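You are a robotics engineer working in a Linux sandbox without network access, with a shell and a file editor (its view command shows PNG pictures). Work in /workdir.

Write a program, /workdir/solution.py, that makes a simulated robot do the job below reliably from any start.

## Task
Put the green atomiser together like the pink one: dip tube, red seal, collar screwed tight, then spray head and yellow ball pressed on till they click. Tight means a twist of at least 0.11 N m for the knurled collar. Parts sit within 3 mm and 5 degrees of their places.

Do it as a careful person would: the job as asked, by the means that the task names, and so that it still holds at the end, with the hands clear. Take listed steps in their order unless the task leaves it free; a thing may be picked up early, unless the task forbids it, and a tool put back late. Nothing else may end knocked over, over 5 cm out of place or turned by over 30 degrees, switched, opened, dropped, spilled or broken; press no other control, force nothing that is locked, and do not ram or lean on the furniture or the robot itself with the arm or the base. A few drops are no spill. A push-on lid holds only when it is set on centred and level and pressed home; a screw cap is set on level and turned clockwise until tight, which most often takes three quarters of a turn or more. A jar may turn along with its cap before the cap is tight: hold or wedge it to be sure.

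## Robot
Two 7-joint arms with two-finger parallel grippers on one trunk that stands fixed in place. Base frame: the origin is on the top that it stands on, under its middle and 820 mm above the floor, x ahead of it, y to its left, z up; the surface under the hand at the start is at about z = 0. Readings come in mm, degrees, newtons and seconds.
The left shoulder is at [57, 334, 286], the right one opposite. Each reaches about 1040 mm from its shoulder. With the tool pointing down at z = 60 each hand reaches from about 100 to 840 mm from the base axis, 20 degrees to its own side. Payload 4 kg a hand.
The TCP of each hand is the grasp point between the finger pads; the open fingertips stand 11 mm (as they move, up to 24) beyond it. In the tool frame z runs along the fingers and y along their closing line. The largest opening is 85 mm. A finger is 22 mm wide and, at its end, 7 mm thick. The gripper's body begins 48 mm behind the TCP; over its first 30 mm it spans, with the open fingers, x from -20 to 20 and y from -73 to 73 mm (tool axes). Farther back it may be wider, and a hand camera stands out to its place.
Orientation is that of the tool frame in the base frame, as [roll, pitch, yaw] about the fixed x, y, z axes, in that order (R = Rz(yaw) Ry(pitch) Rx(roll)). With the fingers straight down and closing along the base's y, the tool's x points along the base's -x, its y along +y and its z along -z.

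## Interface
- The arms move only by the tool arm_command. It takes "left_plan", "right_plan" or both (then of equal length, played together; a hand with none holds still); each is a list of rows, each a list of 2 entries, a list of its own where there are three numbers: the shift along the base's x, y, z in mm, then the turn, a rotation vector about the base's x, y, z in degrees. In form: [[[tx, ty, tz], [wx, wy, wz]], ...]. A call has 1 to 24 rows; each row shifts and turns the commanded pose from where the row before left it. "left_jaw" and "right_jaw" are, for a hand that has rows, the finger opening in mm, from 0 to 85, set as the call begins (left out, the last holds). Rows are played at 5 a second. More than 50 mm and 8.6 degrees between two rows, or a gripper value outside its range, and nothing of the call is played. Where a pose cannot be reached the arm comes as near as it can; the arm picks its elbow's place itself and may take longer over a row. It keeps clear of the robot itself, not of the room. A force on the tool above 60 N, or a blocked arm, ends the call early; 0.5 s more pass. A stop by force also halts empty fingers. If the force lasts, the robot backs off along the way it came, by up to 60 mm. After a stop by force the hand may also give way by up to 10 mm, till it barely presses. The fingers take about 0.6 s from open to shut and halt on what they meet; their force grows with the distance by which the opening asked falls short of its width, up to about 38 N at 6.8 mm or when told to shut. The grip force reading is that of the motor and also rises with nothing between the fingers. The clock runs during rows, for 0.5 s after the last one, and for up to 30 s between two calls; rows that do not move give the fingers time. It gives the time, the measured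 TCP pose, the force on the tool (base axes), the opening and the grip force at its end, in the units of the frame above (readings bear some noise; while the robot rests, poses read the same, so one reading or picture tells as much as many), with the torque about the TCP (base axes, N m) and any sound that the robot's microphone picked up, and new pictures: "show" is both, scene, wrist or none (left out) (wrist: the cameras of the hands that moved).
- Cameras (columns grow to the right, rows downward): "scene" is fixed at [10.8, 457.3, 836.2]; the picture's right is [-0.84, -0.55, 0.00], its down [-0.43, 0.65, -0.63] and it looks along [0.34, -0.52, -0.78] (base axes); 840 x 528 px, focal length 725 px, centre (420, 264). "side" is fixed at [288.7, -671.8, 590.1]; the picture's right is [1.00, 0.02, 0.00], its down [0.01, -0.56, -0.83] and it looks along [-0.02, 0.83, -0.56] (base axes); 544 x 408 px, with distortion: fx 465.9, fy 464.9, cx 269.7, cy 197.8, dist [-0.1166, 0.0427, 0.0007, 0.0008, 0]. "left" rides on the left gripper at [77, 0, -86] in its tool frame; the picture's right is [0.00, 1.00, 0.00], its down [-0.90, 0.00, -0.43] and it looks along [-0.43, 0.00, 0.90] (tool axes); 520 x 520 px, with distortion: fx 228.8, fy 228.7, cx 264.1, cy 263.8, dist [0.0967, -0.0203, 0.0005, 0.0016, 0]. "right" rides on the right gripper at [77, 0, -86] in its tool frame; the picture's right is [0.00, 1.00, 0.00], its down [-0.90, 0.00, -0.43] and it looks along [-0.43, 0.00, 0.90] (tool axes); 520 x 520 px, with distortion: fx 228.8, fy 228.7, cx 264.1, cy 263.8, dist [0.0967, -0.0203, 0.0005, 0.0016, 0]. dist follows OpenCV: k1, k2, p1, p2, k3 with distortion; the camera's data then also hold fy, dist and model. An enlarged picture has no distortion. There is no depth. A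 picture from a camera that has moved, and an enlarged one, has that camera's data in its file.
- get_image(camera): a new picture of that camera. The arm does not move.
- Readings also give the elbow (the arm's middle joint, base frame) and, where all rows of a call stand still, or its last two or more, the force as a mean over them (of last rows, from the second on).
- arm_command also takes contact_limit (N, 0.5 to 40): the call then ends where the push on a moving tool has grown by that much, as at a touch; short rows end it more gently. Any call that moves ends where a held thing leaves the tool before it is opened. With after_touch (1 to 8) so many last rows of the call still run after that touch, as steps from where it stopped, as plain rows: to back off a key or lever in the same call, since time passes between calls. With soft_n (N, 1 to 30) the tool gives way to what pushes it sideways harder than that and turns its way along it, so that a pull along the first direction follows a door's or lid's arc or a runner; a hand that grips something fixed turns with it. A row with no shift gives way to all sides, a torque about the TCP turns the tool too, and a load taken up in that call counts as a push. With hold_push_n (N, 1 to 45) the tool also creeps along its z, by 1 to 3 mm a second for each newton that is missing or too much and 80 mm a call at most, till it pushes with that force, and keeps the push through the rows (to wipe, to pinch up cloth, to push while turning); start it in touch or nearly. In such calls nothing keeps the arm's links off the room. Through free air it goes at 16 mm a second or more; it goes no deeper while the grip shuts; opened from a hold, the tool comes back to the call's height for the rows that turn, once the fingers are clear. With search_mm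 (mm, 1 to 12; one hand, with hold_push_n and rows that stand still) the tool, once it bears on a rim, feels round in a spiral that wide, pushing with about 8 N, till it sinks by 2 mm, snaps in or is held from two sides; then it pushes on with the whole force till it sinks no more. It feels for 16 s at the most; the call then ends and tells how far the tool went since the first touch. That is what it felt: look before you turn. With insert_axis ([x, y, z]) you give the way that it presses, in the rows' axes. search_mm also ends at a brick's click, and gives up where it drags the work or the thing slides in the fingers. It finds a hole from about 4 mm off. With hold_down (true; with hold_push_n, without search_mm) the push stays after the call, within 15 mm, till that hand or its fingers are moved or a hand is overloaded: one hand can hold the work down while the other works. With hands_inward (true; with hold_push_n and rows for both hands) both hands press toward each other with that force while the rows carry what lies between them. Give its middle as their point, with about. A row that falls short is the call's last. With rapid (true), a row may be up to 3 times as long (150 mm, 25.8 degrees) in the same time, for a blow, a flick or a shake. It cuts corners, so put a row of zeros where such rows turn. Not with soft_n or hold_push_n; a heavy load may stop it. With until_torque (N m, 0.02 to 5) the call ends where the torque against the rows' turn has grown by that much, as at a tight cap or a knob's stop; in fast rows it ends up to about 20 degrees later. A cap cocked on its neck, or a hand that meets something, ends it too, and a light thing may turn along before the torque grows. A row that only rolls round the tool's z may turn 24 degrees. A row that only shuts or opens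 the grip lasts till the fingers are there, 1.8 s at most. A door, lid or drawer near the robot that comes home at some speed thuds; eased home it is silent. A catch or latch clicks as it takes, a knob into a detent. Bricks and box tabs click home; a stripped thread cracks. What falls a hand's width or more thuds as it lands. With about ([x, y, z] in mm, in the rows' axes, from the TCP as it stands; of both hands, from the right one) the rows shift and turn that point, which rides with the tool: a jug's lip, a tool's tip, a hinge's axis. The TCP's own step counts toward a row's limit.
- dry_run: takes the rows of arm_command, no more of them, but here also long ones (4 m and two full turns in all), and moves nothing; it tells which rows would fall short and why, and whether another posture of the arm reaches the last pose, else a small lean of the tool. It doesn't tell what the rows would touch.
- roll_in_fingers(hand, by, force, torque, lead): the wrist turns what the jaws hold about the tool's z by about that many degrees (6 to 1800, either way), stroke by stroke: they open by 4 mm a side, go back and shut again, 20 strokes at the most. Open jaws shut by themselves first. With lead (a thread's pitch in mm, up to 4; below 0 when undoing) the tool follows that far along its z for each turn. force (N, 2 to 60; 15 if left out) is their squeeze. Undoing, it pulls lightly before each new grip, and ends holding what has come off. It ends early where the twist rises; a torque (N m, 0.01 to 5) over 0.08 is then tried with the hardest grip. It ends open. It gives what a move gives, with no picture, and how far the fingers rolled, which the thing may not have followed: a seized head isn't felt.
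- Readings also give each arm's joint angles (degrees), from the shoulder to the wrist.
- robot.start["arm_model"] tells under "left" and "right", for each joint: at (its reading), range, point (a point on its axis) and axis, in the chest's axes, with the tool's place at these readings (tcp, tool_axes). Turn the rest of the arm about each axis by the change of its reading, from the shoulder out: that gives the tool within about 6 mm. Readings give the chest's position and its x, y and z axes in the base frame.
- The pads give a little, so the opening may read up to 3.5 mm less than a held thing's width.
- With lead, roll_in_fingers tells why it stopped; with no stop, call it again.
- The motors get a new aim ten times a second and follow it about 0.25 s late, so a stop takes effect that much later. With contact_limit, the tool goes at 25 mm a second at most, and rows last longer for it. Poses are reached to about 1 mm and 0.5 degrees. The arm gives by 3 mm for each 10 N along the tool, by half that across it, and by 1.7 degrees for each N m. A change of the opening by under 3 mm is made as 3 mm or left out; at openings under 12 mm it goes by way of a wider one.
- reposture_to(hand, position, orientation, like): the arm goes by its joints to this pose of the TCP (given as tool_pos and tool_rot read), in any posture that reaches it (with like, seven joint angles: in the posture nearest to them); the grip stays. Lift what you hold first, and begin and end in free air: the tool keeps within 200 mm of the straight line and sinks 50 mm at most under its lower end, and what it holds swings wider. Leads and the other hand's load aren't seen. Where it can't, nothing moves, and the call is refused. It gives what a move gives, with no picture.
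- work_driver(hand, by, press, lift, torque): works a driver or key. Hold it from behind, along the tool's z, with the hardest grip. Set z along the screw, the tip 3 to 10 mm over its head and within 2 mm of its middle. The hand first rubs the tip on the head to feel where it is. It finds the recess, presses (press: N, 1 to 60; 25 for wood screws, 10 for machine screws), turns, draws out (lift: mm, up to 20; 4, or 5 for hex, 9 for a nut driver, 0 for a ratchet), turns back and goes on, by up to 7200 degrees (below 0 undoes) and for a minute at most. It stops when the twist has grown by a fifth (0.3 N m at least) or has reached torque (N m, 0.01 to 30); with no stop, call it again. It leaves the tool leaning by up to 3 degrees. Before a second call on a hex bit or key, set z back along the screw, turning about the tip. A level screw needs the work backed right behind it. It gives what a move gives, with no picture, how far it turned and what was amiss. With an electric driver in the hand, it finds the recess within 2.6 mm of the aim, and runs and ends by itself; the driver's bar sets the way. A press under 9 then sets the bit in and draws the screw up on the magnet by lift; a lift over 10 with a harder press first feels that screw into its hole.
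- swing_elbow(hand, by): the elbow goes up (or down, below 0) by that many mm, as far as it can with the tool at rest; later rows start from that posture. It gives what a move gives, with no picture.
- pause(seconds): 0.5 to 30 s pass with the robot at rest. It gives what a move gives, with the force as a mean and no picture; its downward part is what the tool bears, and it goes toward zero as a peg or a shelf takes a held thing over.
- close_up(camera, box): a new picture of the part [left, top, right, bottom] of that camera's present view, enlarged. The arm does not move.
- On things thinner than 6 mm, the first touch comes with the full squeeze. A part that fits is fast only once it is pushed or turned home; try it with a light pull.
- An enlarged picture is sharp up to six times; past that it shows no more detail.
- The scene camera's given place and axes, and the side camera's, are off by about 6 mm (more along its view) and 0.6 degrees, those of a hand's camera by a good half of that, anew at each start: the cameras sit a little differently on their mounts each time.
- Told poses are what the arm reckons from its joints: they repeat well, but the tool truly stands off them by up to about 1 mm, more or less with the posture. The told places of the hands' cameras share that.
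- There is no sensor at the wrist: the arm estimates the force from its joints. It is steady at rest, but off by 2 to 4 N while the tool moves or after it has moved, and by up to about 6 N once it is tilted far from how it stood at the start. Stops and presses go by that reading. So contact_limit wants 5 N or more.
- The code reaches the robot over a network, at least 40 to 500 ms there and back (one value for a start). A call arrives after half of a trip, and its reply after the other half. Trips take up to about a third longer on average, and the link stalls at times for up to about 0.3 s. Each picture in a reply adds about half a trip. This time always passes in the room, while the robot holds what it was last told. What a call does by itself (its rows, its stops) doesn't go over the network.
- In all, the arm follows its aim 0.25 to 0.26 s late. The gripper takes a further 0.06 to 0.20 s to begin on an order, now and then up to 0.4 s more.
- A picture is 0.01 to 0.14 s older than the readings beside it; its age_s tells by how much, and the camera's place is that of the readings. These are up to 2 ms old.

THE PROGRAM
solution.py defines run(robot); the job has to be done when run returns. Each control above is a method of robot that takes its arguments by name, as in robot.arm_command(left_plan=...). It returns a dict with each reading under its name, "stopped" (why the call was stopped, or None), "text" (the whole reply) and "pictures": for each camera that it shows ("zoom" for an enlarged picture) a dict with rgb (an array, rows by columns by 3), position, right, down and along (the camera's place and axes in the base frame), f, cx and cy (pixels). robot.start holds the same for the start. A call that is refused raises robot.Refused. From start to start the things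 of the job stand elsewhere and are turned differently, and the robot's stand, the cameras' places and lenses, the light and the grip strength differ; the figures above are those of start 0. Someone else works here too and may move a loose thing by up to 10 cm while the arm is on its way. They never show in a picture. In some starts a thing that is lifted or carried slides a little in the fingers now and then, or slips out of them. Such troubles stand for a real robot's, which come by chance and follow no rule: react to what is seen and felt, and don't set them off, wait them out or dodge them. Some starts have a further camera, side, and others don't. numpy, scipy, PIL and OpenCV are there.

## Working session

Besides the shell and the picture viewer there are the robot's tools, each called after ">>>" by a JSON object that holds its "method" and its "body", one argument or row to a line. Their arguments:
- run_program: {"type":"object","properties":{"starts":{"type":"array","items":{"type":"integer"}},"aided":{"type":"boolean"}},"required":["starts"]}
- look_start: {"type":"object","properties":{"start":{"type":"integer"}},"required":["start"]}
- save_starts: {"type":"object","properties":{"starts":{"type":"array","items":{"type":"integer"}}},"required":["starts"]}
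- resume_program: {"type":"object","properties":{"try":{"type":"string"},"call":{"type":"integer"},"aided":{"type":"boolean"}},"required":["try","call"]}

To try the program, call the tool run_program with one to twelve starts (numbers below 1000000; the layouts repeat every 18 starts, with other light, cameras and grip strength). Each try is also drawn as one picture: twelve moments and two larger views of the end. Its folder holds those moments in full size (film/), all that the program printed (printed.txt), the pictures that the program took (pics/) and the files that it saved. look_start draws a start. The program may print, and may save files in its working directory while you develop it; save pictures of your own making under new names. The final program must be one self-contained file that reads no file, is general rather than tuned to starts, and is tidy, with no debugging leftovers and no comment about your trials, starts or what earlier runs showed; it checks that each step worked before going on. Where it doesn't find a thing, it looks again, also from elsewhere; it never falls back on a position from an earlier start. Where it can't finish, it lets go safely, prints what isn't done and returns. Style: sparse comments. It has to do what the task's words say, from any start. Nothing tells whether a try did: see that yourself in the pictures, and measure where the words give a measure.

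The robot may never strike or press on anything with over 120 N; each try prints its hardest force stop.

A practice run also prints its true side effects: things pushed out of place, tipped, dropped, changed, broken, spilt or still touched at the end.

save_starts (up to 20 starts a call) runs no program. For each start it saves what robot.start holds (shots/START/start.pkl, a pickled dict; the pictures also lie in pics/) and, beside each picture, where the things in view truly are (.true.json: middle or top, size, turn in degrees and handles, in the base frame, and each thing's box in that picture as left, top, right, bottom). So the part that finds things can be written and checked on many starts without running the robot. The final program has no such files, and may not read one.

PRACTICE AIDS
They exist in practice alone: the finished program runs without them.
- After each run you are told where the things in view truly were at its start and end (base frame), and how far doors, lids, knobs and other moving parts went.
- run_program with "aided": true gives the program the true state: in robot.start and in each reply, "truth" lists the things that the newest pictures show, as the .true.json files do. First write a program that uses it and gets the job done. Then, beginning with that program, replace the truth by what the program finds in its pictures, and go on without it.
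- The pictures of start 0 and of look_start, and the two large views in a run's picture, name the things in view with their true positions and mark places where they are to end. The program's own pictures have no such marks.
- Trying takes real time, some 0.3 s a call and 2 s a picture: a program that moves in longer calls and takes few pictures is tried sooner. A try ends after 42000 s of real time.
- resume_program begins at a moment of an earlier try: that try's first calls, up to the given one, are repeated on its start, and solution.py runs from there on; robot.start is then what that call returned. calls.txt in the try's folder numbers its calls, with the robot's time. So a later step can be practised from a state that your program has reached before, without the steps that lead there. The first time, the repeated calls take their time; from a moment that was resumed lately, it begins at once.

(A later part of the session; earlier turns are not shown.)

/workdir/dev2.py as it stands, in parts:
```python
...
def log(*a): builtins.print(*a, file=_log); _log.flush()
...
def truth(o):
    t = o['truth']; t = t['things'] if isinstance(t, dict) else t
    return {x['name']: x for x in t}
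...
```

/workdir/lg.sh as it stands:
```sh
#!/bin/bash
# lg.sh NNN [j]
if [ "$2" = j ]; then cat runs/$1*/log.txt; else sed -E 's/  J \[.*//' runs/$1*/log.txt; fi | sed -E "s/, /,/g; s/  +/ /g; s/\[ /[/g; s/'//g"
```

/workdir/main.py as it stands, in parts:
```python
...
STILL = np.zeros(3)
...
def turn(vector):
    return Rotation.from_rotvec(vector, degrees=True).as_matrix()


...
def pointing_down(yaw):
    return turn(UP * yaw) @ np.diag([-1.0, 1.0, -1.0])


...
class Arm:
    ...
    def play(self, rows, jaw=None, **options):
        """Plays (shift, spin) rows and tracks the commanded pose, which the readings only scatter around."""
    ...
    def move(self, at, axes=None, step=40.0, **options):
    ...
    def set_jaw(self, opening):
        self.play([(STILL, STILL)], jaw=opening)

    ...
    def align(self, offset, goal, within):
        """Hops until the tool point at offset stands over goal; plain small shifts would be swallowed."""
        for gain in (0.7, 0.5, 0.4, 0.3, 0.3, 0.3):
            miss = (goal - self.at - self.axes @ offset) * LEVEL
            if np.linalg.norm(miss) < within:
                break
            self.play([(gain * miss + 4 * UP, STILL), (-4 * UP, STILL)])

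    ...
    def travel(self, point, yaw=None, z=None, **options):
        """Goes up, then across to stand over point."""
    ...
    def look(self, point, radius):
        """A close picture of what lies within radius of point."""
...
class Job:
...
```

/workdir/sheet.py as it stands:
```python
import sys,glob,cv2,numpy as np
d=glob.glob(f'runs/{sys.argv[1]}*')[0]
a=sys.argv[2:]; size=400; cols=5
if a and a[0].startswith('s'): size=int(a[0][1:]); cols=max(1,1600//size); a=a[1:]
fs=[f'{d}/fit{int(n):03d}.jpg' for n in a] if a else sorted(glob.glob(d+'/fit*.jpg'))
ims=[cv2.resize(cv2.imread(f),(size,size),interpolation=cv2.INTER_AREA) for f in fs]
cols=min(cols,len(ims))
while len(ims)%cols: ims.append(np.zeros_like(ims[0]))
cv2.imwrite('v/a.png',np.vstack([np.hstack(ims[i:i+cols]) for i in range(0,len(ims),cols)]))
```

```bash
cd /workdir && python3 sheet.py 019_start43 s530 31 33 34 36 42 43 && ./lg.sh 019_start43 | sed -n '/set_on spray head/,/pick ball/p' | cut -c1-120
```

```text
== set_on spray head -12.109881400507987
#145 303s l [265.2,-184.3,213.2] y-12 F [0,2,0] gap 17.9 
#146 304s l [291.4,-102.2,213.3] y-12 F [0,3,0] gap 17.9 
 fit v32 collar [290.47 -102.56 77.2 ] tool [1.07 0.41 136.1 ] lean [-0.1 -0.4] sup 0.82 zs0
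#148 306s l [292.0,-102.1,152.5] y-12 F [0,1,1] gap 17.9 
 fit v33 spray head [292.03 -102.07 125.75] tool [0.02 0.13 26.75] lean [0.3 -0.1] sup 0.91 HELD
#150 308s l [292.2,-102.4,144.2] y-12 F [1,1,0] gap 17.9 
#151 309s l [290.8,-102.7,144.3] y-12 F [1,2,-1] gap 17.9 
#152 311s l {cl: 7} [290.7,-102.6,137.6] y-12 F [0,2,0] gap 17.9 TOUCH 
== press_on spray head
#153 312s l [290.7,-102.6,137.6] y-12 F [-1,3,4] gap 17.9 
#154 312s l [290.7,-102.8,137.3] y-12 F [-1,4,7] gap 17.9 
#155 313s l [290.8,-102.9,137.2] y-12 F [-2,5,9] gap 17.9 
#156 314s l [290.9,-102.8,137.0] y-12 F [-1,5,12] gap 17.9 
#157 315s l [290.9,-103.0,136.7] y-12 F [-1,6,16] gap 17.9 
#158 316s l [291.1,-103.1,135.8] y-12 F [-1,8,18] gap 17.9 
#159 317s l [291.1,-103.0,135.3] y-12 F [-1,8,21] gap 17.9 
#160 318s l [291.0,-103.7,134.7] y-12 F [-1,8,23] gap 17.9 
#161 319s l [291.3,-103.3,133.5] y-12 F [-1,7,23] gap 17.9 
#162 320s l [291.8,-103.7,131.7] y-12 F [0,6,23] gap 17.9 
#163 320s l [291.6,-103.3,129.9] y-12 F [0,5,23] gap 17.9 
#164 321s l [291.7,-103.5,127.7] y-12 F [0,5,22] gap 17.9 
#165 322s l [291.1,-103.5,128.1] y-12 F [2,2,0] gap 17.9 
#166 323s l {jaw: 32.0} [290.1,-103.0,127.8] y-12 F [0,2,0] gap 31.6 
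#167 325s l [290.1,-103.0,174.4] y-12 F [1,2,-1] gap 31.6 
 fit v34 spray head [292.11 -103.88 109.31] tool [-1.92 -0.11 65.09] lean [-0.2 -0.3] sup 0.58 zs3
#169 326s l [291.6,-102.3,174.4] y-12 F [0,2,0] gap 31.6 
#170 327s l [290.7,-103.3,174.6] y-12 F [1,2,0] gap 31.6 
#171 328s l [290.2,-102.2,174.7] y-12 F [-1,2,-1] gap 31.6 
#172 330s l [291.2,-102.4,174.5] y-12 F [1,2,0] gap 31.6 
#173 331s l [290.7,-102.0,174.6] y-12 F [0,2,-1] gap 31.6 
#174 332s l [290.7,-102.4,174.7] y-12 F [0,2,0] gap 31.6 
#175 334s l {cl: 7} [290.7,-102.8,156.4] y-12 F [0,1,-1] gap 31.6 
#176 335s l {jaw: 0.0} [291.0,-103.5,158.8] y-12 F [-1,2,4] gap 0.0 
#177 336s l [291.0,-103.5,158.7] y-12 F [-1,3,8] gap 0.0 
#178 337s l [291.1,-103.8,158.6] y-12 F [-1,3,11] gap 0.0 
#179 338s l [291.4,-104.5,158.6] y-12 F [-1,3,13] gap 0.0 
#180 339s l [291.5,-104.7,158.5] y-12 F [-1,3,16] gap 0.0 
#181 340s l [291.6,-104.8,158.5] y-12 tilt0.8,0.7 F [-1,2,19] gap 0.0 
#182 341s l [291.8,-105.0,158.4] y-12 tilt0.8,0.7 F [-1,2,22] gap 0.0 
#183 342s l [292.0,-105.4,158.1] y-12 tilt0.9,0.9 F [0,2,26] gap 0.0 
#184 342s l [292.1,-105.6,158.0] y-12 tilt1.0,1.0 F [0,2,29] gap 0.0 
#185 343s l [290.8,-104.6,155.0] y-12 tilt0.9,0.9 F [0,2,28] gap 0.0 [heard: snap] 
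#186 344s l [290.7,-103.3,155.3] y-12 F [0,1,5] gap 0.0 
#187 346s l {jaw: 32.0} [290.4,-102.5,154.8] y-12 F [0,2,-1] gap 31.9 
#188 347s l [290.6,-103.0,171.7] y-12 F [1,2,0] gap 31.9 
 fit v35 spray head [292.02 -103.64 106.33] tool [-1.3 0.12 65.38] lean [-0.2 -0.4] sup 0.52 zs3
#190 348s l [290.0,-101.4,171.3] y-12 F [0,2,0] gap 31.9 
#191 349s l [290.0,-102.6,171.8] y-12 F [0,1,1] gap 31.9 
#192 350s l [290.7,-102.5,171.3] y-12 F [0,2,0] gap 31.9 
#193 352s l {cl: 7} [290.2,-102.7,152.8] y-12 F [0,2,0] gap 31.9 
#194 354s l {jaw: 0.0} [290.7,-103.6,155.5] y-12 F [-1,2,4] gap 0.0 
#195 355s l [290.6,-103.6,155.4] y-12 F [-1,2,7] gap 0.0 
#196 356s l [290.8,-103.8,155.3] y-12 F [-2,4,10] gap 0.0 
#197 356s l [290.7,-104.1,155.0] y-12 F [-2,3,13] gap 0.0 
#198 357s l [290.9,-104.3,154.9] y-12 F [-2,3,18] gap 0.0 
#199 358s l [290.9,-104.4,154.9] y-12 tilt0.8,0.7 F [-2,3,21] gap 0.0 
#200 359s l [291.1,-104.8,155.0] y-12 tilt0.8,0.8 F [-2,4,25] gap 0.0 
#201 360s l [291.1,-104.9,154.9] y-12 tilt0.9,0.8 F [-3,3,26] gap 0.0 
#202 361s l [291.0,-105.0,154.9] y-12 tilt1.0,1.0 F [-1,5,30] gap 0.0 
#203 362s l [291.0,-105.0,154.8] y-12 tilt1.1,1.0 F [-2,4,32] gap 0.0 
#204 363s l [291.0,-105.1,154.8] y-12 tilt1.2,1.1 F [-3,5,36] gap 0.0 
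#205 364s l [291.0,-105.2,154.6] y-12 tilt1.2,1.2 F [-4,6,40] gap 0.0 
#206 364s l [290.9,-105.4,154.6] y-12 tilt1.2,1.2 F [-4,7,44] gap 0.0 
#207 365s l [291.0,-105.4,154.6] y-12 tilt1.3,1.2 F [-5,7,47] gap 0.0 
#208 366s l [291.0,-105.7,154.5] y-12 tilt1.3,1.3 F [-5,8,51] gap 0.0 
#209 367s l [290.5,-103.8,155.0] y-12 F [-1,1,6] gap 0.0 
#210 368s l {jaw: 32.0} [290.4,-102.9,153.6] y-12 F [0,2,-1] gap 31.9 
#211 370s l [290.9,-102.5,171.2] y-12 F [0,2,0] gap 31.9 
 fit v36 spray head [291.84 -104.15 105.27] tool [-1.26 -1.31 65.93] lean [-0. -0.1] sup 0.56 zs3
== pick ball
```

View /workdir/v/a.png

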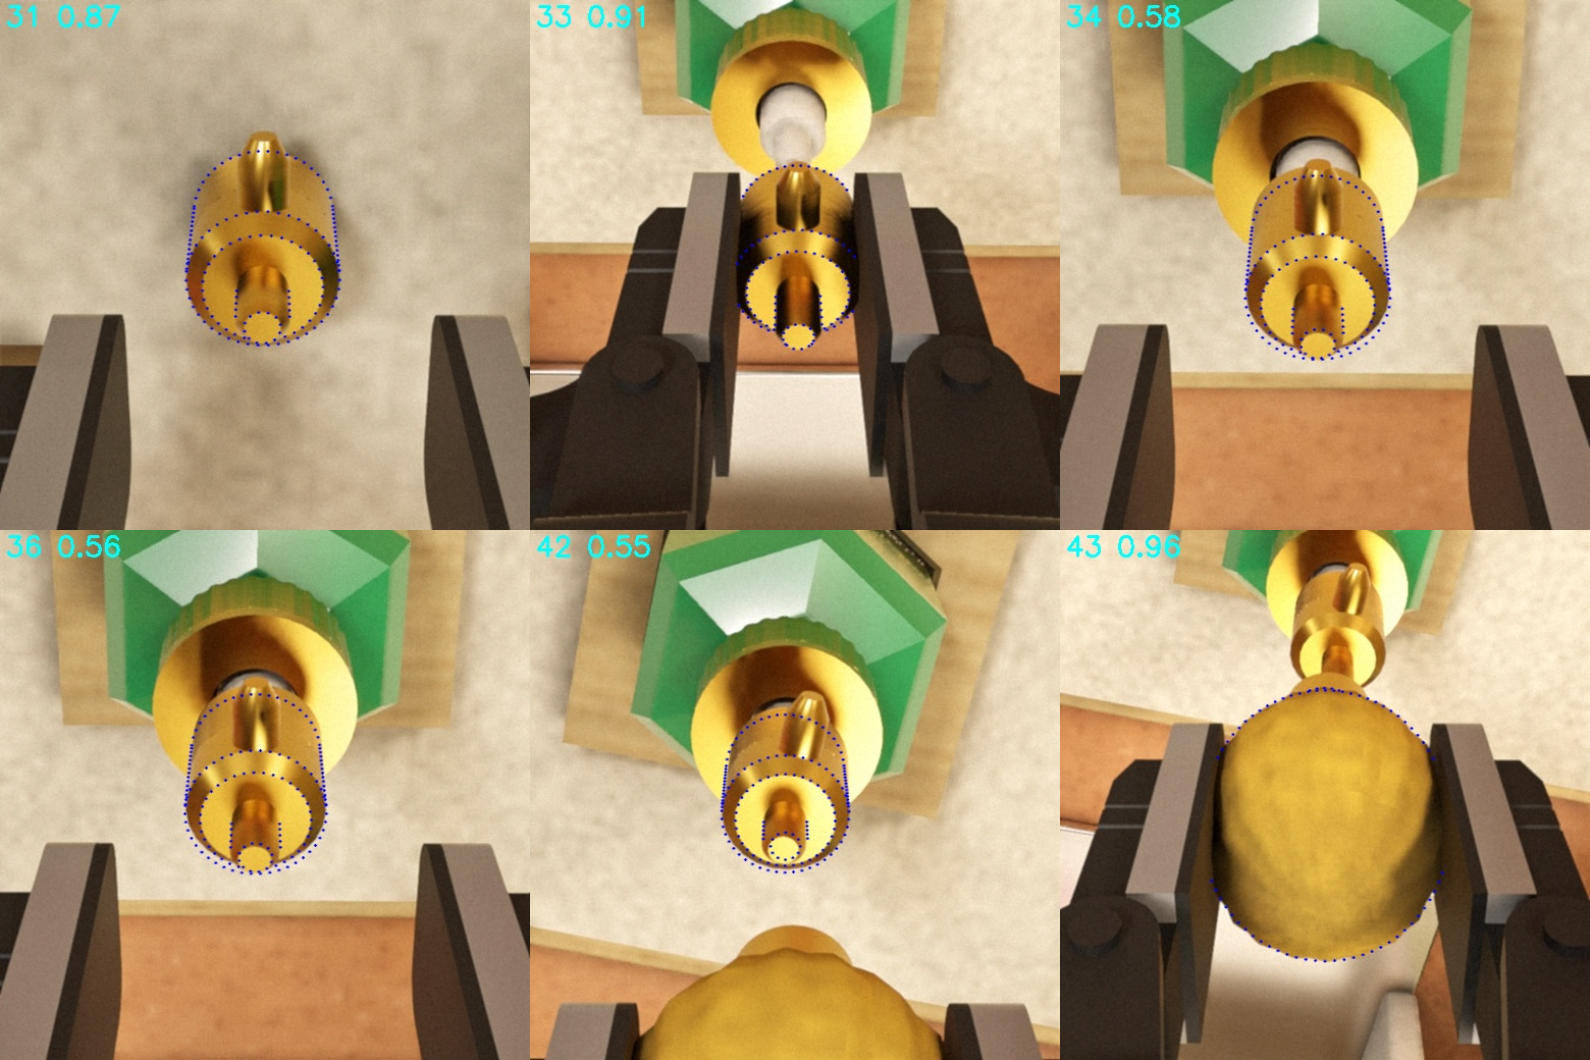

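```bash
cd /workdir && cat > exp21.py <<'E'

def boot(robot):
    st = dict(robot.pause(seconds=0.5)); st['pictures'] = {}
    for h in ('left', 'right'):
        st['pictures'][h] = robot.get_image(camera=h)['pictures'][h]
    class Rb:
        def __getattr__(s, k): return st if k == 'start' else getattr(robot, k)
    return Rb()
def run(robot):
    robot = boot(robot)
    job = Job(robot)
    L, R = job.arms
    c = np.array([290.5, -103, 120])
    R.travel((290, -300), -90, 230)
    ax = turn([50, 0, 0]) @ pointing_down(90)
    R.travel((290, -230), 0, 260)
    for yaw in (-90,):
        ax = turn([40, 0, 0]) @ pointing_down(-90)
        R.travel((290, -160), yaw, 260)
        v = R.look(c, 70)
    o = robot.get_image(camera='scene')
    log(o['truth'])
    o = robot.get_image(camera='right')
    log(o['truth'])
E
cat main.py dev2.py exp21.py > solution.py; tail -3 runs/019_start43/calls.txt; ls runs/019_start43/pics | grep -v zoom | head; cat shots/0/pics/*left*.true.json | head -60
```

```text
285 457.4 s close_up
286 458.5 s arm_command
287 462.8 s arm_command
000_left.json
000_left.png
000_right.json
000_right.png
000_scene.json
000_scene.png
000_side.json
000_side.png
{"time_s": 0.0, "things": [{"name": "dip tube", "centre": [385.0, 125.0, 56.0], "size": [19.0, 19.0, 84.0], "yaw": -98.0, "tilt": 0, "foot_top_z": [14.0, 98.0], "box": [129, 135, 153, 155]}, {"name": "neck seal", "centre": [370.0, 203.0, 26.0], "size": [20.0, 20.0, 4.0], "yaw": -98.0, "tilt": 0, "foot_top_z": [24.0, 28.0], "box": [209, 125, 225, 144]}, {"name": "knurled collar", "centre": [282.0, 189.0, 21.0], "size": [30.0, 30.0, 17.0], "yaw": -98.0, "tilt": 0, "foot_top_z": [12.0, 29.0], "box": [181, 19, 213, 64]}, {"name": "spray head", "centre": [279.0, -168.0, 26.0], "size": [18.0, 26.0, 28.0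], "yaw": -98.0, "tilt": 0, "foot_top_z": [12.0, 40.0]}, {"name": "squeeze ball", "centre": [226.0, -235.0, 36.0], "size": [31.0, 32.0, 48.0], "yaw": -98.0, "tilt": 0, "foot_top_z": [12.0, 60.0]}, {"name": "roller heater lid", "centre": [574.0, 302.0, 102.0], "handles": [[506.0, 311.0, 74.0]], "moves": "turns", "axis": [0.13, 0.99, 0.0], "pivot": [634.0, 294.0, 71.0], "now": -0.0, "shut_open": [0.0, 95.0], "box": [207, 241, 383, 341]}, {"name": "nail lamp button", "centre": [530.0, -186.0, 109.0], "handles": [[530.0, -186.0, 112.0]], "moves": "slides", "axis": [0.0, 0.0, -1.0], "now": -0.0, "shut_open": [0.0, 3.0]}, {"name": "toothbrush charger plug", "centre": [632.0, -275.0, 260.0], "size": [26.0, 22.0, 28.0], "yaw": -98.0, "tilt": 90, "foot_top_z": [249.0, 271.0]}, {"name": "nail lamp plug", "centre": [658.0, -77.0, 260.0], "size": [26.0, 22.0, 28.0], "yaw": -98.0, "tilt": 90, "foot_top_z": [249.0, 271.0]}, {"name": "roller heater plug", "centre": [714.0, 349.0, 260.0], "size": [26.0, 22.0, 28.0], "yaw": -98.0, "tilt": 90, "foot_top_z": [249.0, 271.0]}, {"name": "wax warmer plug", "centre": [684.0, 121.0, 260.0], "size": [26.0, 22.0, 28.0], "yaw": -98.0, "tilt": 90, "foot_top_z": [249.0, 271.0], "box": [88, 466, 125, 514]}, {"name": "ring box", "centre": [562.0, -287.0, 497.0], "size": [100.0, 72.0, 33.0], "yaw": -96.0, "tilt": 0, "foot_top_z": [480.0, 513.0]}, {"name": "roller heater switch", "centre": [495.0, 237.0, 28.0], "handles": [[489.0, 238.0, 26.0]], "moves": "turns", "axis": [0.13, 0.99, 0.0], "pivot": [505.0, 236.0, 33.0], "now": -0.0, "shut_open": [0.0, 50.0], "box": [242, 221, 250, 235]}, {"name": "hair dryer switch", "centre": [410.0, 372.0, 48.0], "handles": [[408.0, 372.0, 53.0]], "moves": "turns", "axis": [0.13, 0.99, 0.0], "pivot": [414.0, 372.0, 37.0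], "now": -0.0, "shut_open": [0.0, 50.0], "box": [339, 162, 352, 175]}, {"name": "finished pink atomiser", "centre": [330.0, -246.0, 92.0], "size": [52.0, 60.0, 160.0], "yaw": -98.0, "tilt": 0, "foot_top_z": [12.0, 172.0]}, {"name": "nail lamp", "centre": [517.0, -129.0, 53.0], "size": [190.0, 140.0, 105.0], "yaw": -98.0, "tilt": 0, "foot_top_z": [0.0, 105.0], "box": [-2, 188, 88, 311]}]}
```

View /workdir/runs/019_start43/film.png

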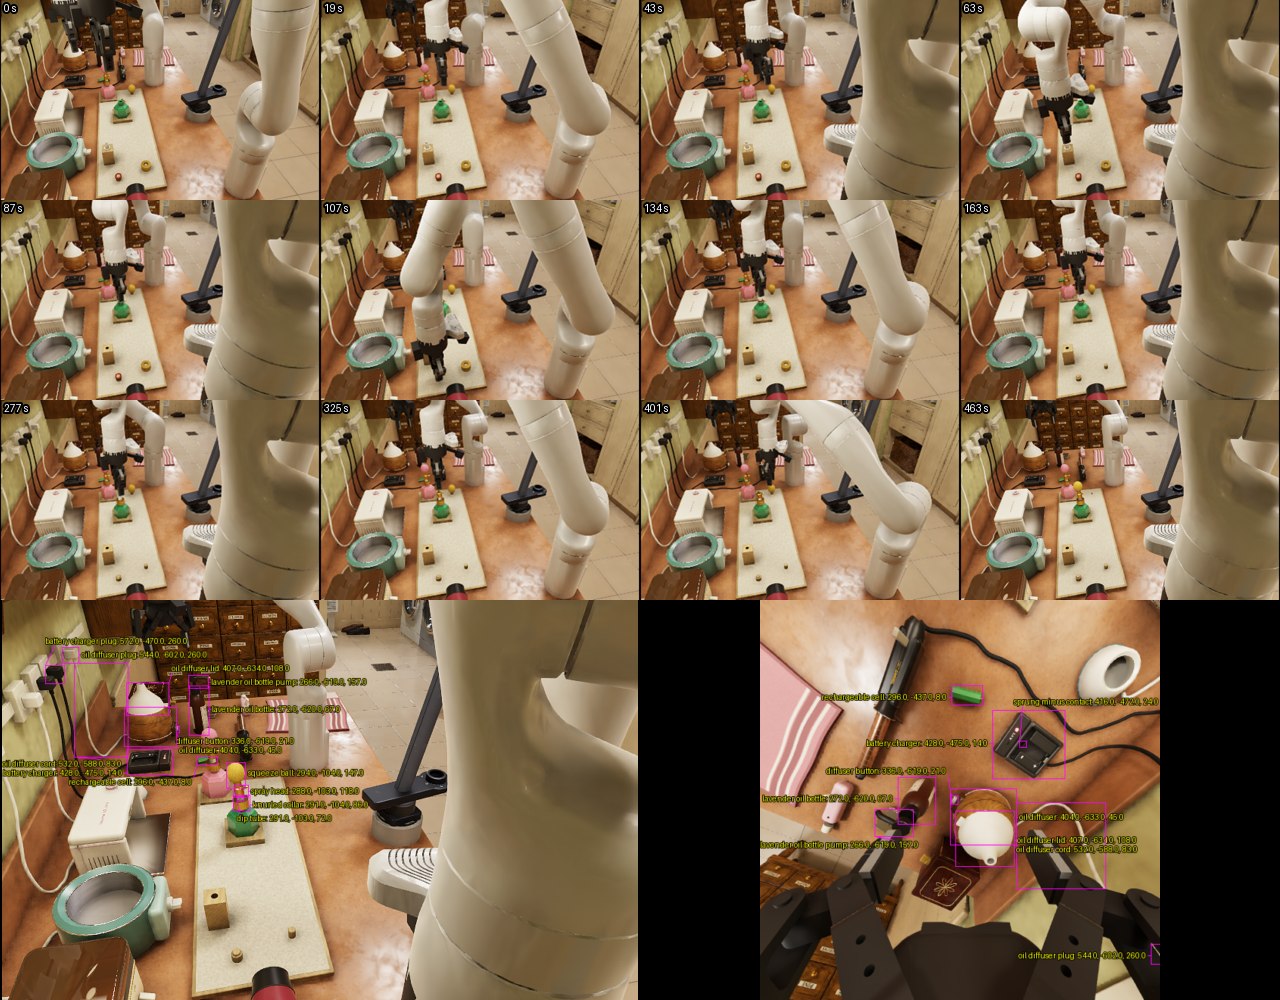

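```bash
cd /workdir && cat > exp21.py <<'E'

def boot(robot):
    st = dict(robot.pause(seconds=0.5)); st['pictures'] = {}
    for h in ('left', 'right'):
        st['pictures'][h] = robot.get_image(camera=h)['pictures'][h]
    class Rb:
        def __getattr__(s, k): return st if k == 'start' else getattr(robot, k)
    return Rb()
def tr(o):
    for k, t in truth(o).items():
        if k in ('dip tube', 'neck seal', 'knurled collar', 'spray head', 'squeeze ball', 'green atomiser bottle'): log('   T', k, t['centre'], t['yaw'], t['tilt'], t['size'], t['foot_top_z'])
def zoom(robot, cam, p, r, name):
    pic = robot.get_image(camera=cam)['pictures'][cam]
    d = np.array(p) - pic['position']; z = d @ pic['along']
    u = pic['cx'] + pic['f'] * (d @ pic['right']) / z; v = pic['cy'] + pic['f'] * (d @ pic['down']) / z; h = pic['f'] * r / z
    o = robot.close_up(camera=cam, box=[int(u - h), int(v - h), int(u + h), int(v + h)])
    cv2.imwrite(name, o['pictures']['zoom']['rgb'][..., ::-1]); tr(o)
def run(robot):
    robot = boot(robot)
    job = Job(robot)
    L, R = job.arms
    c = np.array([290.5, -103, 110])
    zoom(robot, 'side', c, 90, 'z1.jpg')
    L.travel((290, 120), 90, 260)
    L.move([290, 60, 150], turn([-45, 0, 0]) @ pointing_down(-90 + 360) if 0 else turn([-75, 0, 0]) @ pointing_down(90))
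    zoom(robot, 'left', c, 80, 'z2.jpg')
E
cat main.py dev2.py exp21.py > solution.py
```

```text
(no output)
```

>>> {"method": "resume_program", "body": {
  "try": "019_start43",
  "call": 287,
  "aided": true
}}

```text
start 43: the program ran to its end; ended at 475 s after 9 calls; force stops 0; side effects: none; picture: runs/020_start43/film.png
truly, at the start (base frame, mm): dip tube middle [390.0, 101.0, 56.0], turned -102.0 degrees; neck seal middle [381.0, 180.0, 26.0], turned -102.0 degrees; knurled collar middle [293.0, 173.0, 21.0], turned -102.0 degrees; spray head middle [262.0, -183.0, 26.0], turned -102.0 degrees; squeeze ball middle [203.0, -246.0, 36.0], turned -102.0 degrees; nail lamp button middle [510.0, -221.0, 109.0], slid to -0.0 (shut 0.0, open 3.0); toothbrush charger plug middle [605.0, -318.0, 260.0], turned -102.0 degrees; nail lamp plug middle [647.0, -123.0, 260.0], turned -102.0 degrees; finished pink atomiser middle [307.0, -265.0, 92.0], turned -102.0 degrees; ring box middle [534.0, -324.0, 497.0], turned -101.0 degrees; nail lamp middle [502.0, -163.0, 53.0], turned -102.0 degrees; curling wand plug middle [586.0, -406.0, 260.0], turned -102.0 degrees; toothbrush charger cord middle [593.0, -302.0, 85.0]; green atomiser bottle middle [290.0, -103.0, 49.0], turned -102.0 degrees; battery charger plug middle [572.0, -470.0, 260.0], turned -102.0 degrees; curling wand cord middle [469.0, -388.0, 49.0]
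truly, at the end (base frame, mm): dip tube middle [291.0, -103.0, 72.0], turned -103.0 degrees; neck seal middle [291.0, -104.0, 90.0], turned -104.0 degrees; knurled collar middle [291.0, -104.0, 86.0], turned -119.0 degrees; spray head middle [288.0, -103.0, 118.0], turned -102.0 degrees; squeeze ball middle [294.0, -104.0, 147.0], turned -72.0 degrees; lavender oil bottle pump middle [266.0, -619.0, 157.0], slid to -0.0 (shut 0.0, open 14.0); atomiser work board middle [300.0, -33.0, 35.0], turned -102.0 degrees; wax heat dial middle [451.0, 63.0, 40.0], turned to 0.0 degrees (shut 0.0, open 140.0); green atomiser bottle middle [291.0, -104.0, 49.0], turned -102.0 degrees; oil diffuser lid middle [407.0, -634.0, 108.0], turned to -0.0 degrees (shut 0.0, open 100.0); oil diffuser plug middle [544.0, -602.0, 260.0], turned -102.0 degrees; lavender oil bottle middle [272.0, -620.0, 67.0], turned -102.0 degrees; battery charger plug middle [572.0, -470.0, 260.0], turned -102.0 degrees; diffuser button middle [336.0, -619.0, 21.0], slid to -0.0 (shut 0.0, open 3.0); sprung minus contact middle [416.0, -472.0, 24.0], slid to -0.0 (shut 0.0, open 4.0); oil diffuser middle [404.0, -633.0, 45.0], turned -102.0 degrees
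truly, parts that move: nail lamp button slides from 0 (shut) to 3 (open) mm: -0 at the start, -0 to -0 on the way, -0 at the end; hair dryer switch turns from 0 (shut) to 50 (open) degrees: -0 at the start, -0 to -0 on the way, -0 at the end; oil diffuser lid turns from 0 (shut) to 100 (open) degrees: -0 at the start, -0 to -0 on the way, -0 at the end; diffuser button slides from 0 (shut) to 3 (open) mm: -0 at the start, -0 to -0 on the way, -0 at the end; sprung minus contact slides from 0 (shut) to 4 (open) mm: -0 at the start, -0 to -0 on the way, -0 at the end; wax heat dial turns from 0 (shut) to 140 (open) degrees: 0 at the start, 0 to 0 on the way, 0 at the end; cleaner start button slides from 0 (shut) to 3 (open) mm: -0 at the start, -0 to -0 on the way, -0 at the end; curling wand switch turns from 0 (shut) to 50 (open) degrees: -0 at the start, -0 to -0 on the way, -0 at the end
```

```bash
cd /workdir && ./lg.sh 020 && python3 -c "
import cv2,numpy as np
a=[cv2.resize(cv2.imread(f'runs/020_start43/z{i}.jpg'),(700,700)) for i in (1,2)]
cv2.imwrite('v/a.png',np.hstack(a))"
```

```text
 T dip tube [291.0,-103.0,72.0] -103.0 0 [19.0,19.0,84.0] [30.0,113.0]
 T neck seal [291.0,-104.0,90.0] -104.0 0 [20.0,20.0,4.0] [88.0,92.0]
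 T knurled collar [291.0,-104.0,86.0] -119.0 0 [30.0,30.0,17.0] [78.0,95.0]
 T spray head [288.0,-103.0,118.0] -102.0 4 [18.0,26.0,28.0] [103.0,133.0]
 T squeeze ball [294.0,-104.0,147.0] -72.0 4 [31.0,32.0,48.0] [122.0,173.0]
#1 469s l [290.6,120.8,260.6] y90 F [0,2,0] gap 44.8 
#2 474s l [289.6,59.4,150.2] y91 tilt-0.8,-75.1 F [0,1,0] gap 44.8 
 T dip tube [291.0,-103.0,72.0] -103.0 0 [19.0,19.0,84.0] [30.0,113.0]
 T neck seal [291.0,-104.0,90.0] -104.0 0 [20.0,20.0,4.0] [88.0,92.0]
 T knurled collar [291.0,-104.0,86.0] -119.0 0 [30.0,30.0,17.0] [78.0,95.0]
 T spray head [288.0,-103.0,118.0] -102.0 4 [18.0,26.0,28.0] [103.0,133.0]
 T squeeze ball [294.0,-104.0,147.0] -72.0 4 [31.0,32.0,48.0] [122.0,173.0]
 T green atomiser bottle [291.0,-104.0,49.0] -102.0 0 [52.0,60.0,74.0] [12.0,86.0]
```

View /workdir/v/a.png

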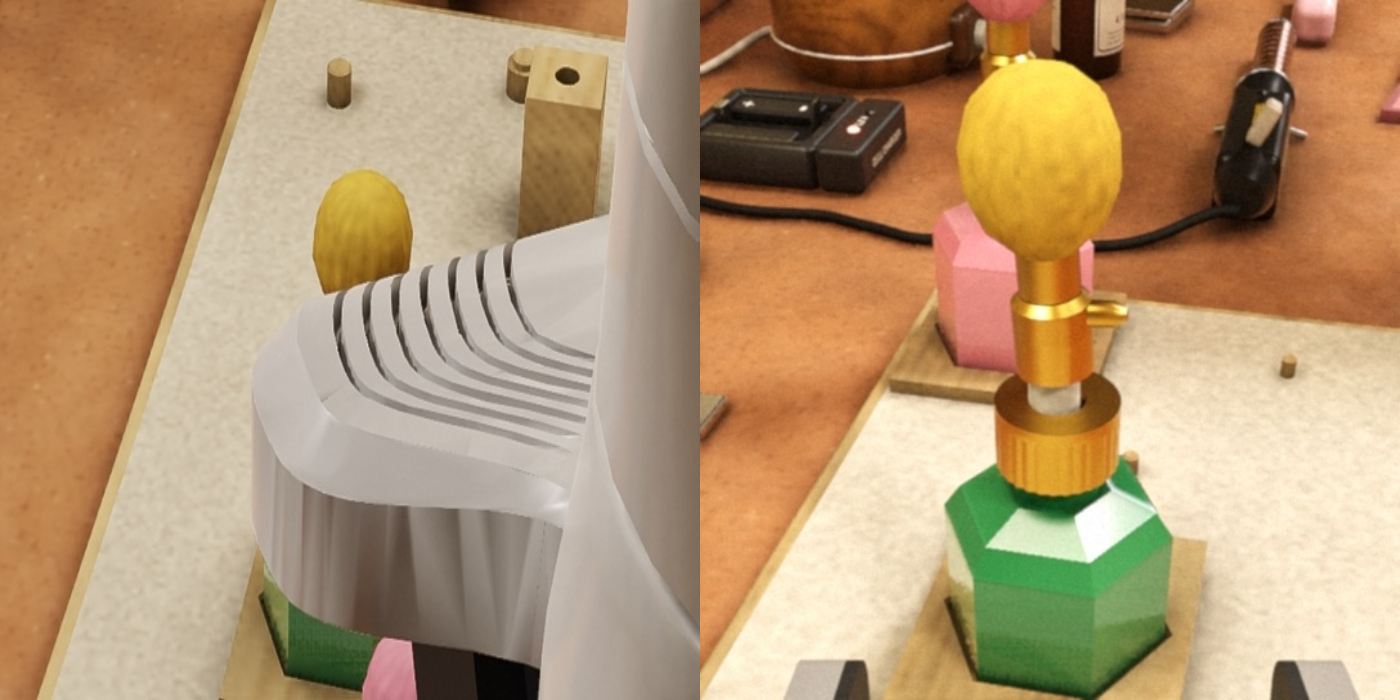

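```bash
cd /workdir && cat > explib.py <<'E'

def boot(robot):
    st = dict(robot.pause(seconds=0.5)); st['pictures'] = {}
    for h in ('left', 'right'):
        st['pictures'][h] = robot.get_image(camera=h)['pictures'][h]
    class Rb:
        def __getattr__(s, k): return st if k == 'start' else getattr(robot, k)
    return Rb()
NAMES = ('dip tube', 'neck seal', 'knurled collar', 'spray head', 'squeeze ball', 'green atomiser bottle')
def tr(o, names=NAMES[3:]):
    log('   T', '; '.join(f"{k[-4:]} {[int(c) for c in t['centre']]} y{t['yaw']:.0f} t{t['tilt']}" for k, t in truth(o).items() if k in names))
def see(arm, names=NAMES[3:]):
    tr(arm.robot.get_image(camera=arm.side), names)
def zoom(robot, cam, p, r, name):
    pic = robot.get_image(camera=cam)['pictures'][cam]
    d = np.array(p) - pic['position']; z = d @ pic['along']
    u = pic['cx'] + pic['f'] * (d @ pic['right']) / z; v = pic['cy'] + pic['f'] * (d @ pic['down']) / z; h = pic['f'] * r / z
    o = robot.close_up(camera=cam, box=[int(u - h), int(v - h), int(u + h), int(v + h)])
    cv2.imwrite(name, o['pictures']['zoom']['rgb'][..., ::-1]); tr(o)
def job43(robot):
    job = Job(boot(robot)); L, R = job.arms
    L.mount = np.array([-0.751,-1.71,-0.593,-0.02,-0.074,0.014]); R.mount = np.array([-0.941,-0.808,-1.81,-0.125,-0.078,-0.068])
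    job.centre = np.array([290.47, -102.56, 86])
    return job, L, R
E
cat > exp22.py <<'E'
def run(robot):
    job, L, R = job43(robot)
    c = np.array([290.7, -103.3, 166])
    L.travel(c, 90, jaw=50)
    L.move(c); L.align(STILL, c, 0.4); see(L)
    for dx in (0, -2, -4):
        L.align(STILL, c + [dx, 0, 0], 0.4)
        L.set_jaw(0); L.play([(STILL, STILL)] * 3); see(L)
        L.set_jaw(50); L.play([(STILL, STILL)] * 3); see(L)
E
cat main.py dev2.py explib.py exp22.py > solution.py
```

```text
(no output)
```

>>> {"method": "resume_program", "body": {
  "try": "019_start43",
  "call": 287,
  "aided": true
}}

```text
start 43: the program ran to its end; ended at 499 s after 34 calls; force stops 0; side effects: none; picture: runs/021_start43/film.png
truly, at the start (base frame, mm): dip tube middle [390.0, 101.0, 56.0], turned -102.0 degrees; neck seal middle [381.0, 180.0, 26.0], turned -102.0 degrees; knurled collar middle [293.0, 173.0, 21.0], turned -102.0 degrees; spray head middle [262.0, -183.0, 26.0], turned -102.0 degrees; squeeze ball middle [203.0, -246.0, 36.0], turned -102.0 degrees; nail lamp button middle [510.0, -221.0, 109.0], slid to -0.0 (shut 0.0, open 3.0); toothbrush charger plug middle [605.0, -318.0, 260.0], turned -102.0 degrees; nail lamp plug middle [647.0, -123.0, 260.0], turned -102.0 degrees; finished pink atomiser middle [307.0, -265.0, 92.0], turned -102.0 degrees; ring box middle [534.0, -324.0, 497.0], turned -101.0 degrees; nail lamp middle [502.0, -163.0, 53.0], turned -102.0 degrees; curling wand plug middle [586.0, -406.0, 260.0], turned -102.0 degrees; toothbrush charger cord middle [593.0, -302.0, 85.0]; green atomiser bottle middle [290.0, -103.0, 49.0], turned -102.0 degrees; battery charger plug middle [572.0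, -470.0, 260.0], turned -102.0 degrees; curling wand cord middle [469.0, -388.0, 49.0]
truly, at the end (base frame, mm): dip tube middle [291.0, -103.0, 72.0], turned -103.0 degrees; knurled collar middle [290.0, -103.0, 86.0], turned -119.0 degrees; spray head middle [287.0, -103.0, 118.0], turned -101.0 degrees; squeeze ball middle [291.0, -104.0, 148.0], turned -72.0 degrees; green atomiser bottle middle [290.0, -103.0, 49.0], turned -102.0 degrees; lavender oil bottle pump middle [266.0, -619.0, 157.0], slid to -0.0 (shut 0.0, open 14.0); atomiser work board middle [300.0, -33.0, 35.0], turned -102.0 degrees; finished pink atomiser middle [307.0, -265.0, 92.0], turned -102.0 degrees; oil diffuser lid middle [407.0, -634.0, 108.0], turned to -0.0 degrees (shut 0.0, open 100.0); oil diffuser plug middle [544.0, -602.0, 260.0], turned -102.0 degrees; lavender oil bottle middle [272.0, -620.0, 67.0], turned -102.0 degrees; battery charger plug middle [572.0, -470.0, 260.0], turned -102.0 degrees; nail lamp button middle [510.0, -221.0, 109.0], slid to -0.0 (shut 0.0, open 3.0); diffuser button middle [336.0, -619.0, 21.0], slid to -0.0 (shut 0.0, open 3.0); wax heat dial middle [451.0, 63.0, 40.0], turned to 0.0 degrees (shut 0.0, open 140.0); sprung minus contact middle [416.0, -472.0, 24.0], slid to -0.0 (shut 0.0, open 4.0)
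truly, parts that move: nail lamp button slides from 0 (shut) to 3 (open) mm: -0 at the start, -0 to -0 on the way, -0 at the end; lavender oil bottle pump slides from 0 (shut) to 14 (open) mm: -0 at the start, -0 to -0 on the way, -0 at the end; oil diffuser lid turns from 0 (shut) to 100 (open) degrees: -0 at the start, -0 to -0 on the way, -0 at the end; diffuser button slides from 0 (shut) to 3 (open) mm: -0 at the start, -0 to -0 on the way, -0 at the end; sprung minus contact slides from 0 (shut) to 4 (open) mm: -0 at the start, -0 to -0 on the way, -0 at the end; wax heat dial turns from 0 (shut) to 140 (open) degrees: 0 at the start, 0 to 0 on the way, 0 at the end
```

```bash
cd /workdir && ./lg.sh 021
```

```text
#1 469s l {jaw: 50.0} [290.5,-104.4,214.3] y90 F [0,2,0] gap 49.6 
#2 470s l [290.8,-103.7,165.4] y90 F [0,2,0] gap 49.6 
#3 471s l [291.0,-104.0,165.8] y90 F [1,2,-1] gap 49.6 
#4 472s l [290.1,-103.8,166.1] y90 F [0,2,-1] gap 49.6 
#5 473s l [290.6,-103.6,165.7] y90 F [0,2,0] gap 49.6 
 T head [288,-103,118] y-102 t4; ball [294,-104,147] y-72 t4; ttle [291,-104,49] y-102 t0
#6 475s l {jaw: 0.0} [290.9,-103.7,166.1] y90 F [1,1,1] gap 31.6 
#7 476s l [290.9,-103.7,166.0] y90 F [1,1,1] gap 31.6 
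 T head [287,-103,118] y-102 t1; ball [291,-105,148] y-72 t1; ttle [290,-104,49] y-102 t1
#8 478s l {jaw: 50.0} [290.9,-103.7,166.0] y90 F [0,1,0] gap 50.1 
#9 479s l [290.9,-103.7,166.0] y90 F [0,1,0] gap 50.1 
 T head [287,-103,118] y-102 t1; ball [292,-104,148] y-72 t1; ttle [290,-103,49] y-102 t0
#10 481s l [289.8,-103.0,166.5] y90 F [-1,1,0] gap 50.1 
#11 482s l [288.9,-102.8,166.1] y90 F [0,2,0] gap 50.1 
#12 483s l [289.0,-103.2,165.9] y90 F [0,1,-1] gap 50.1 
#13 484s l {jaw: 0.0} [289.4,-103.2,166.2] y90 F [0,1,0] gap 31.6 
#14 486s l [289.4,-103.2,166.2] y90 F [0,1,0] gap 31.6 
 T head [286,-103,118] y-101 t1; ball [290,-105,148] y-72 t1; ttle [290,-104,49] y-102 t1
#15 487s l {jaw: 50.0} [289.0,-103.3,166.1] y90 F [-1,1,-1] gap 50.1 
#16 488s l [289.0,-103.3,166.2] y90 F [-1,1,-1] gap 50.1 
 T head [287,-103,118] y-102 t1; ball [291,-104,148] y-72 t1; ttle [290,-103,49] y-102 t0
#17 490s l [286.7,-103.7,165.6] y90 F [-1,2,0] gap 50.1 
#18 491s l [287.2,-102.8,165.7] y90 F [1,3,0] gap 50.1 
#19 492s l [286.8,-103.8,165.9] y90 F [-1,2,0] gap 50.1 
#20 493s l [286.8,-103.6,166.2] y90 F [0,0,-1] gap 50.1 
#21 494s l {jaw: 0.0} [287.4,-103.4,166.2] y90 F [1,1,2] gap 31.9 
#22 495s l [287.4,-103.4,166.2] y90 F [1,1,2] gap 31.9 
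 T head [285,-103,118] y-101 t2; ball [288,-105,148] y-72 t2; ttle [289,-104,50] y-102 t1
#23 497s l {jaw: 50.0} [286.8,-103.4,165.7] y90 F [0,2,-1] gap 50.1 
#24 498s l [286.8,-103.4,165.8] y90 F [0,2,-1] gap 50.1 
 T head [287,-103,118] y-101 t1; ball [291,-104,148] y-72 t1; ttle [290,-103,49] y-102 t0
```

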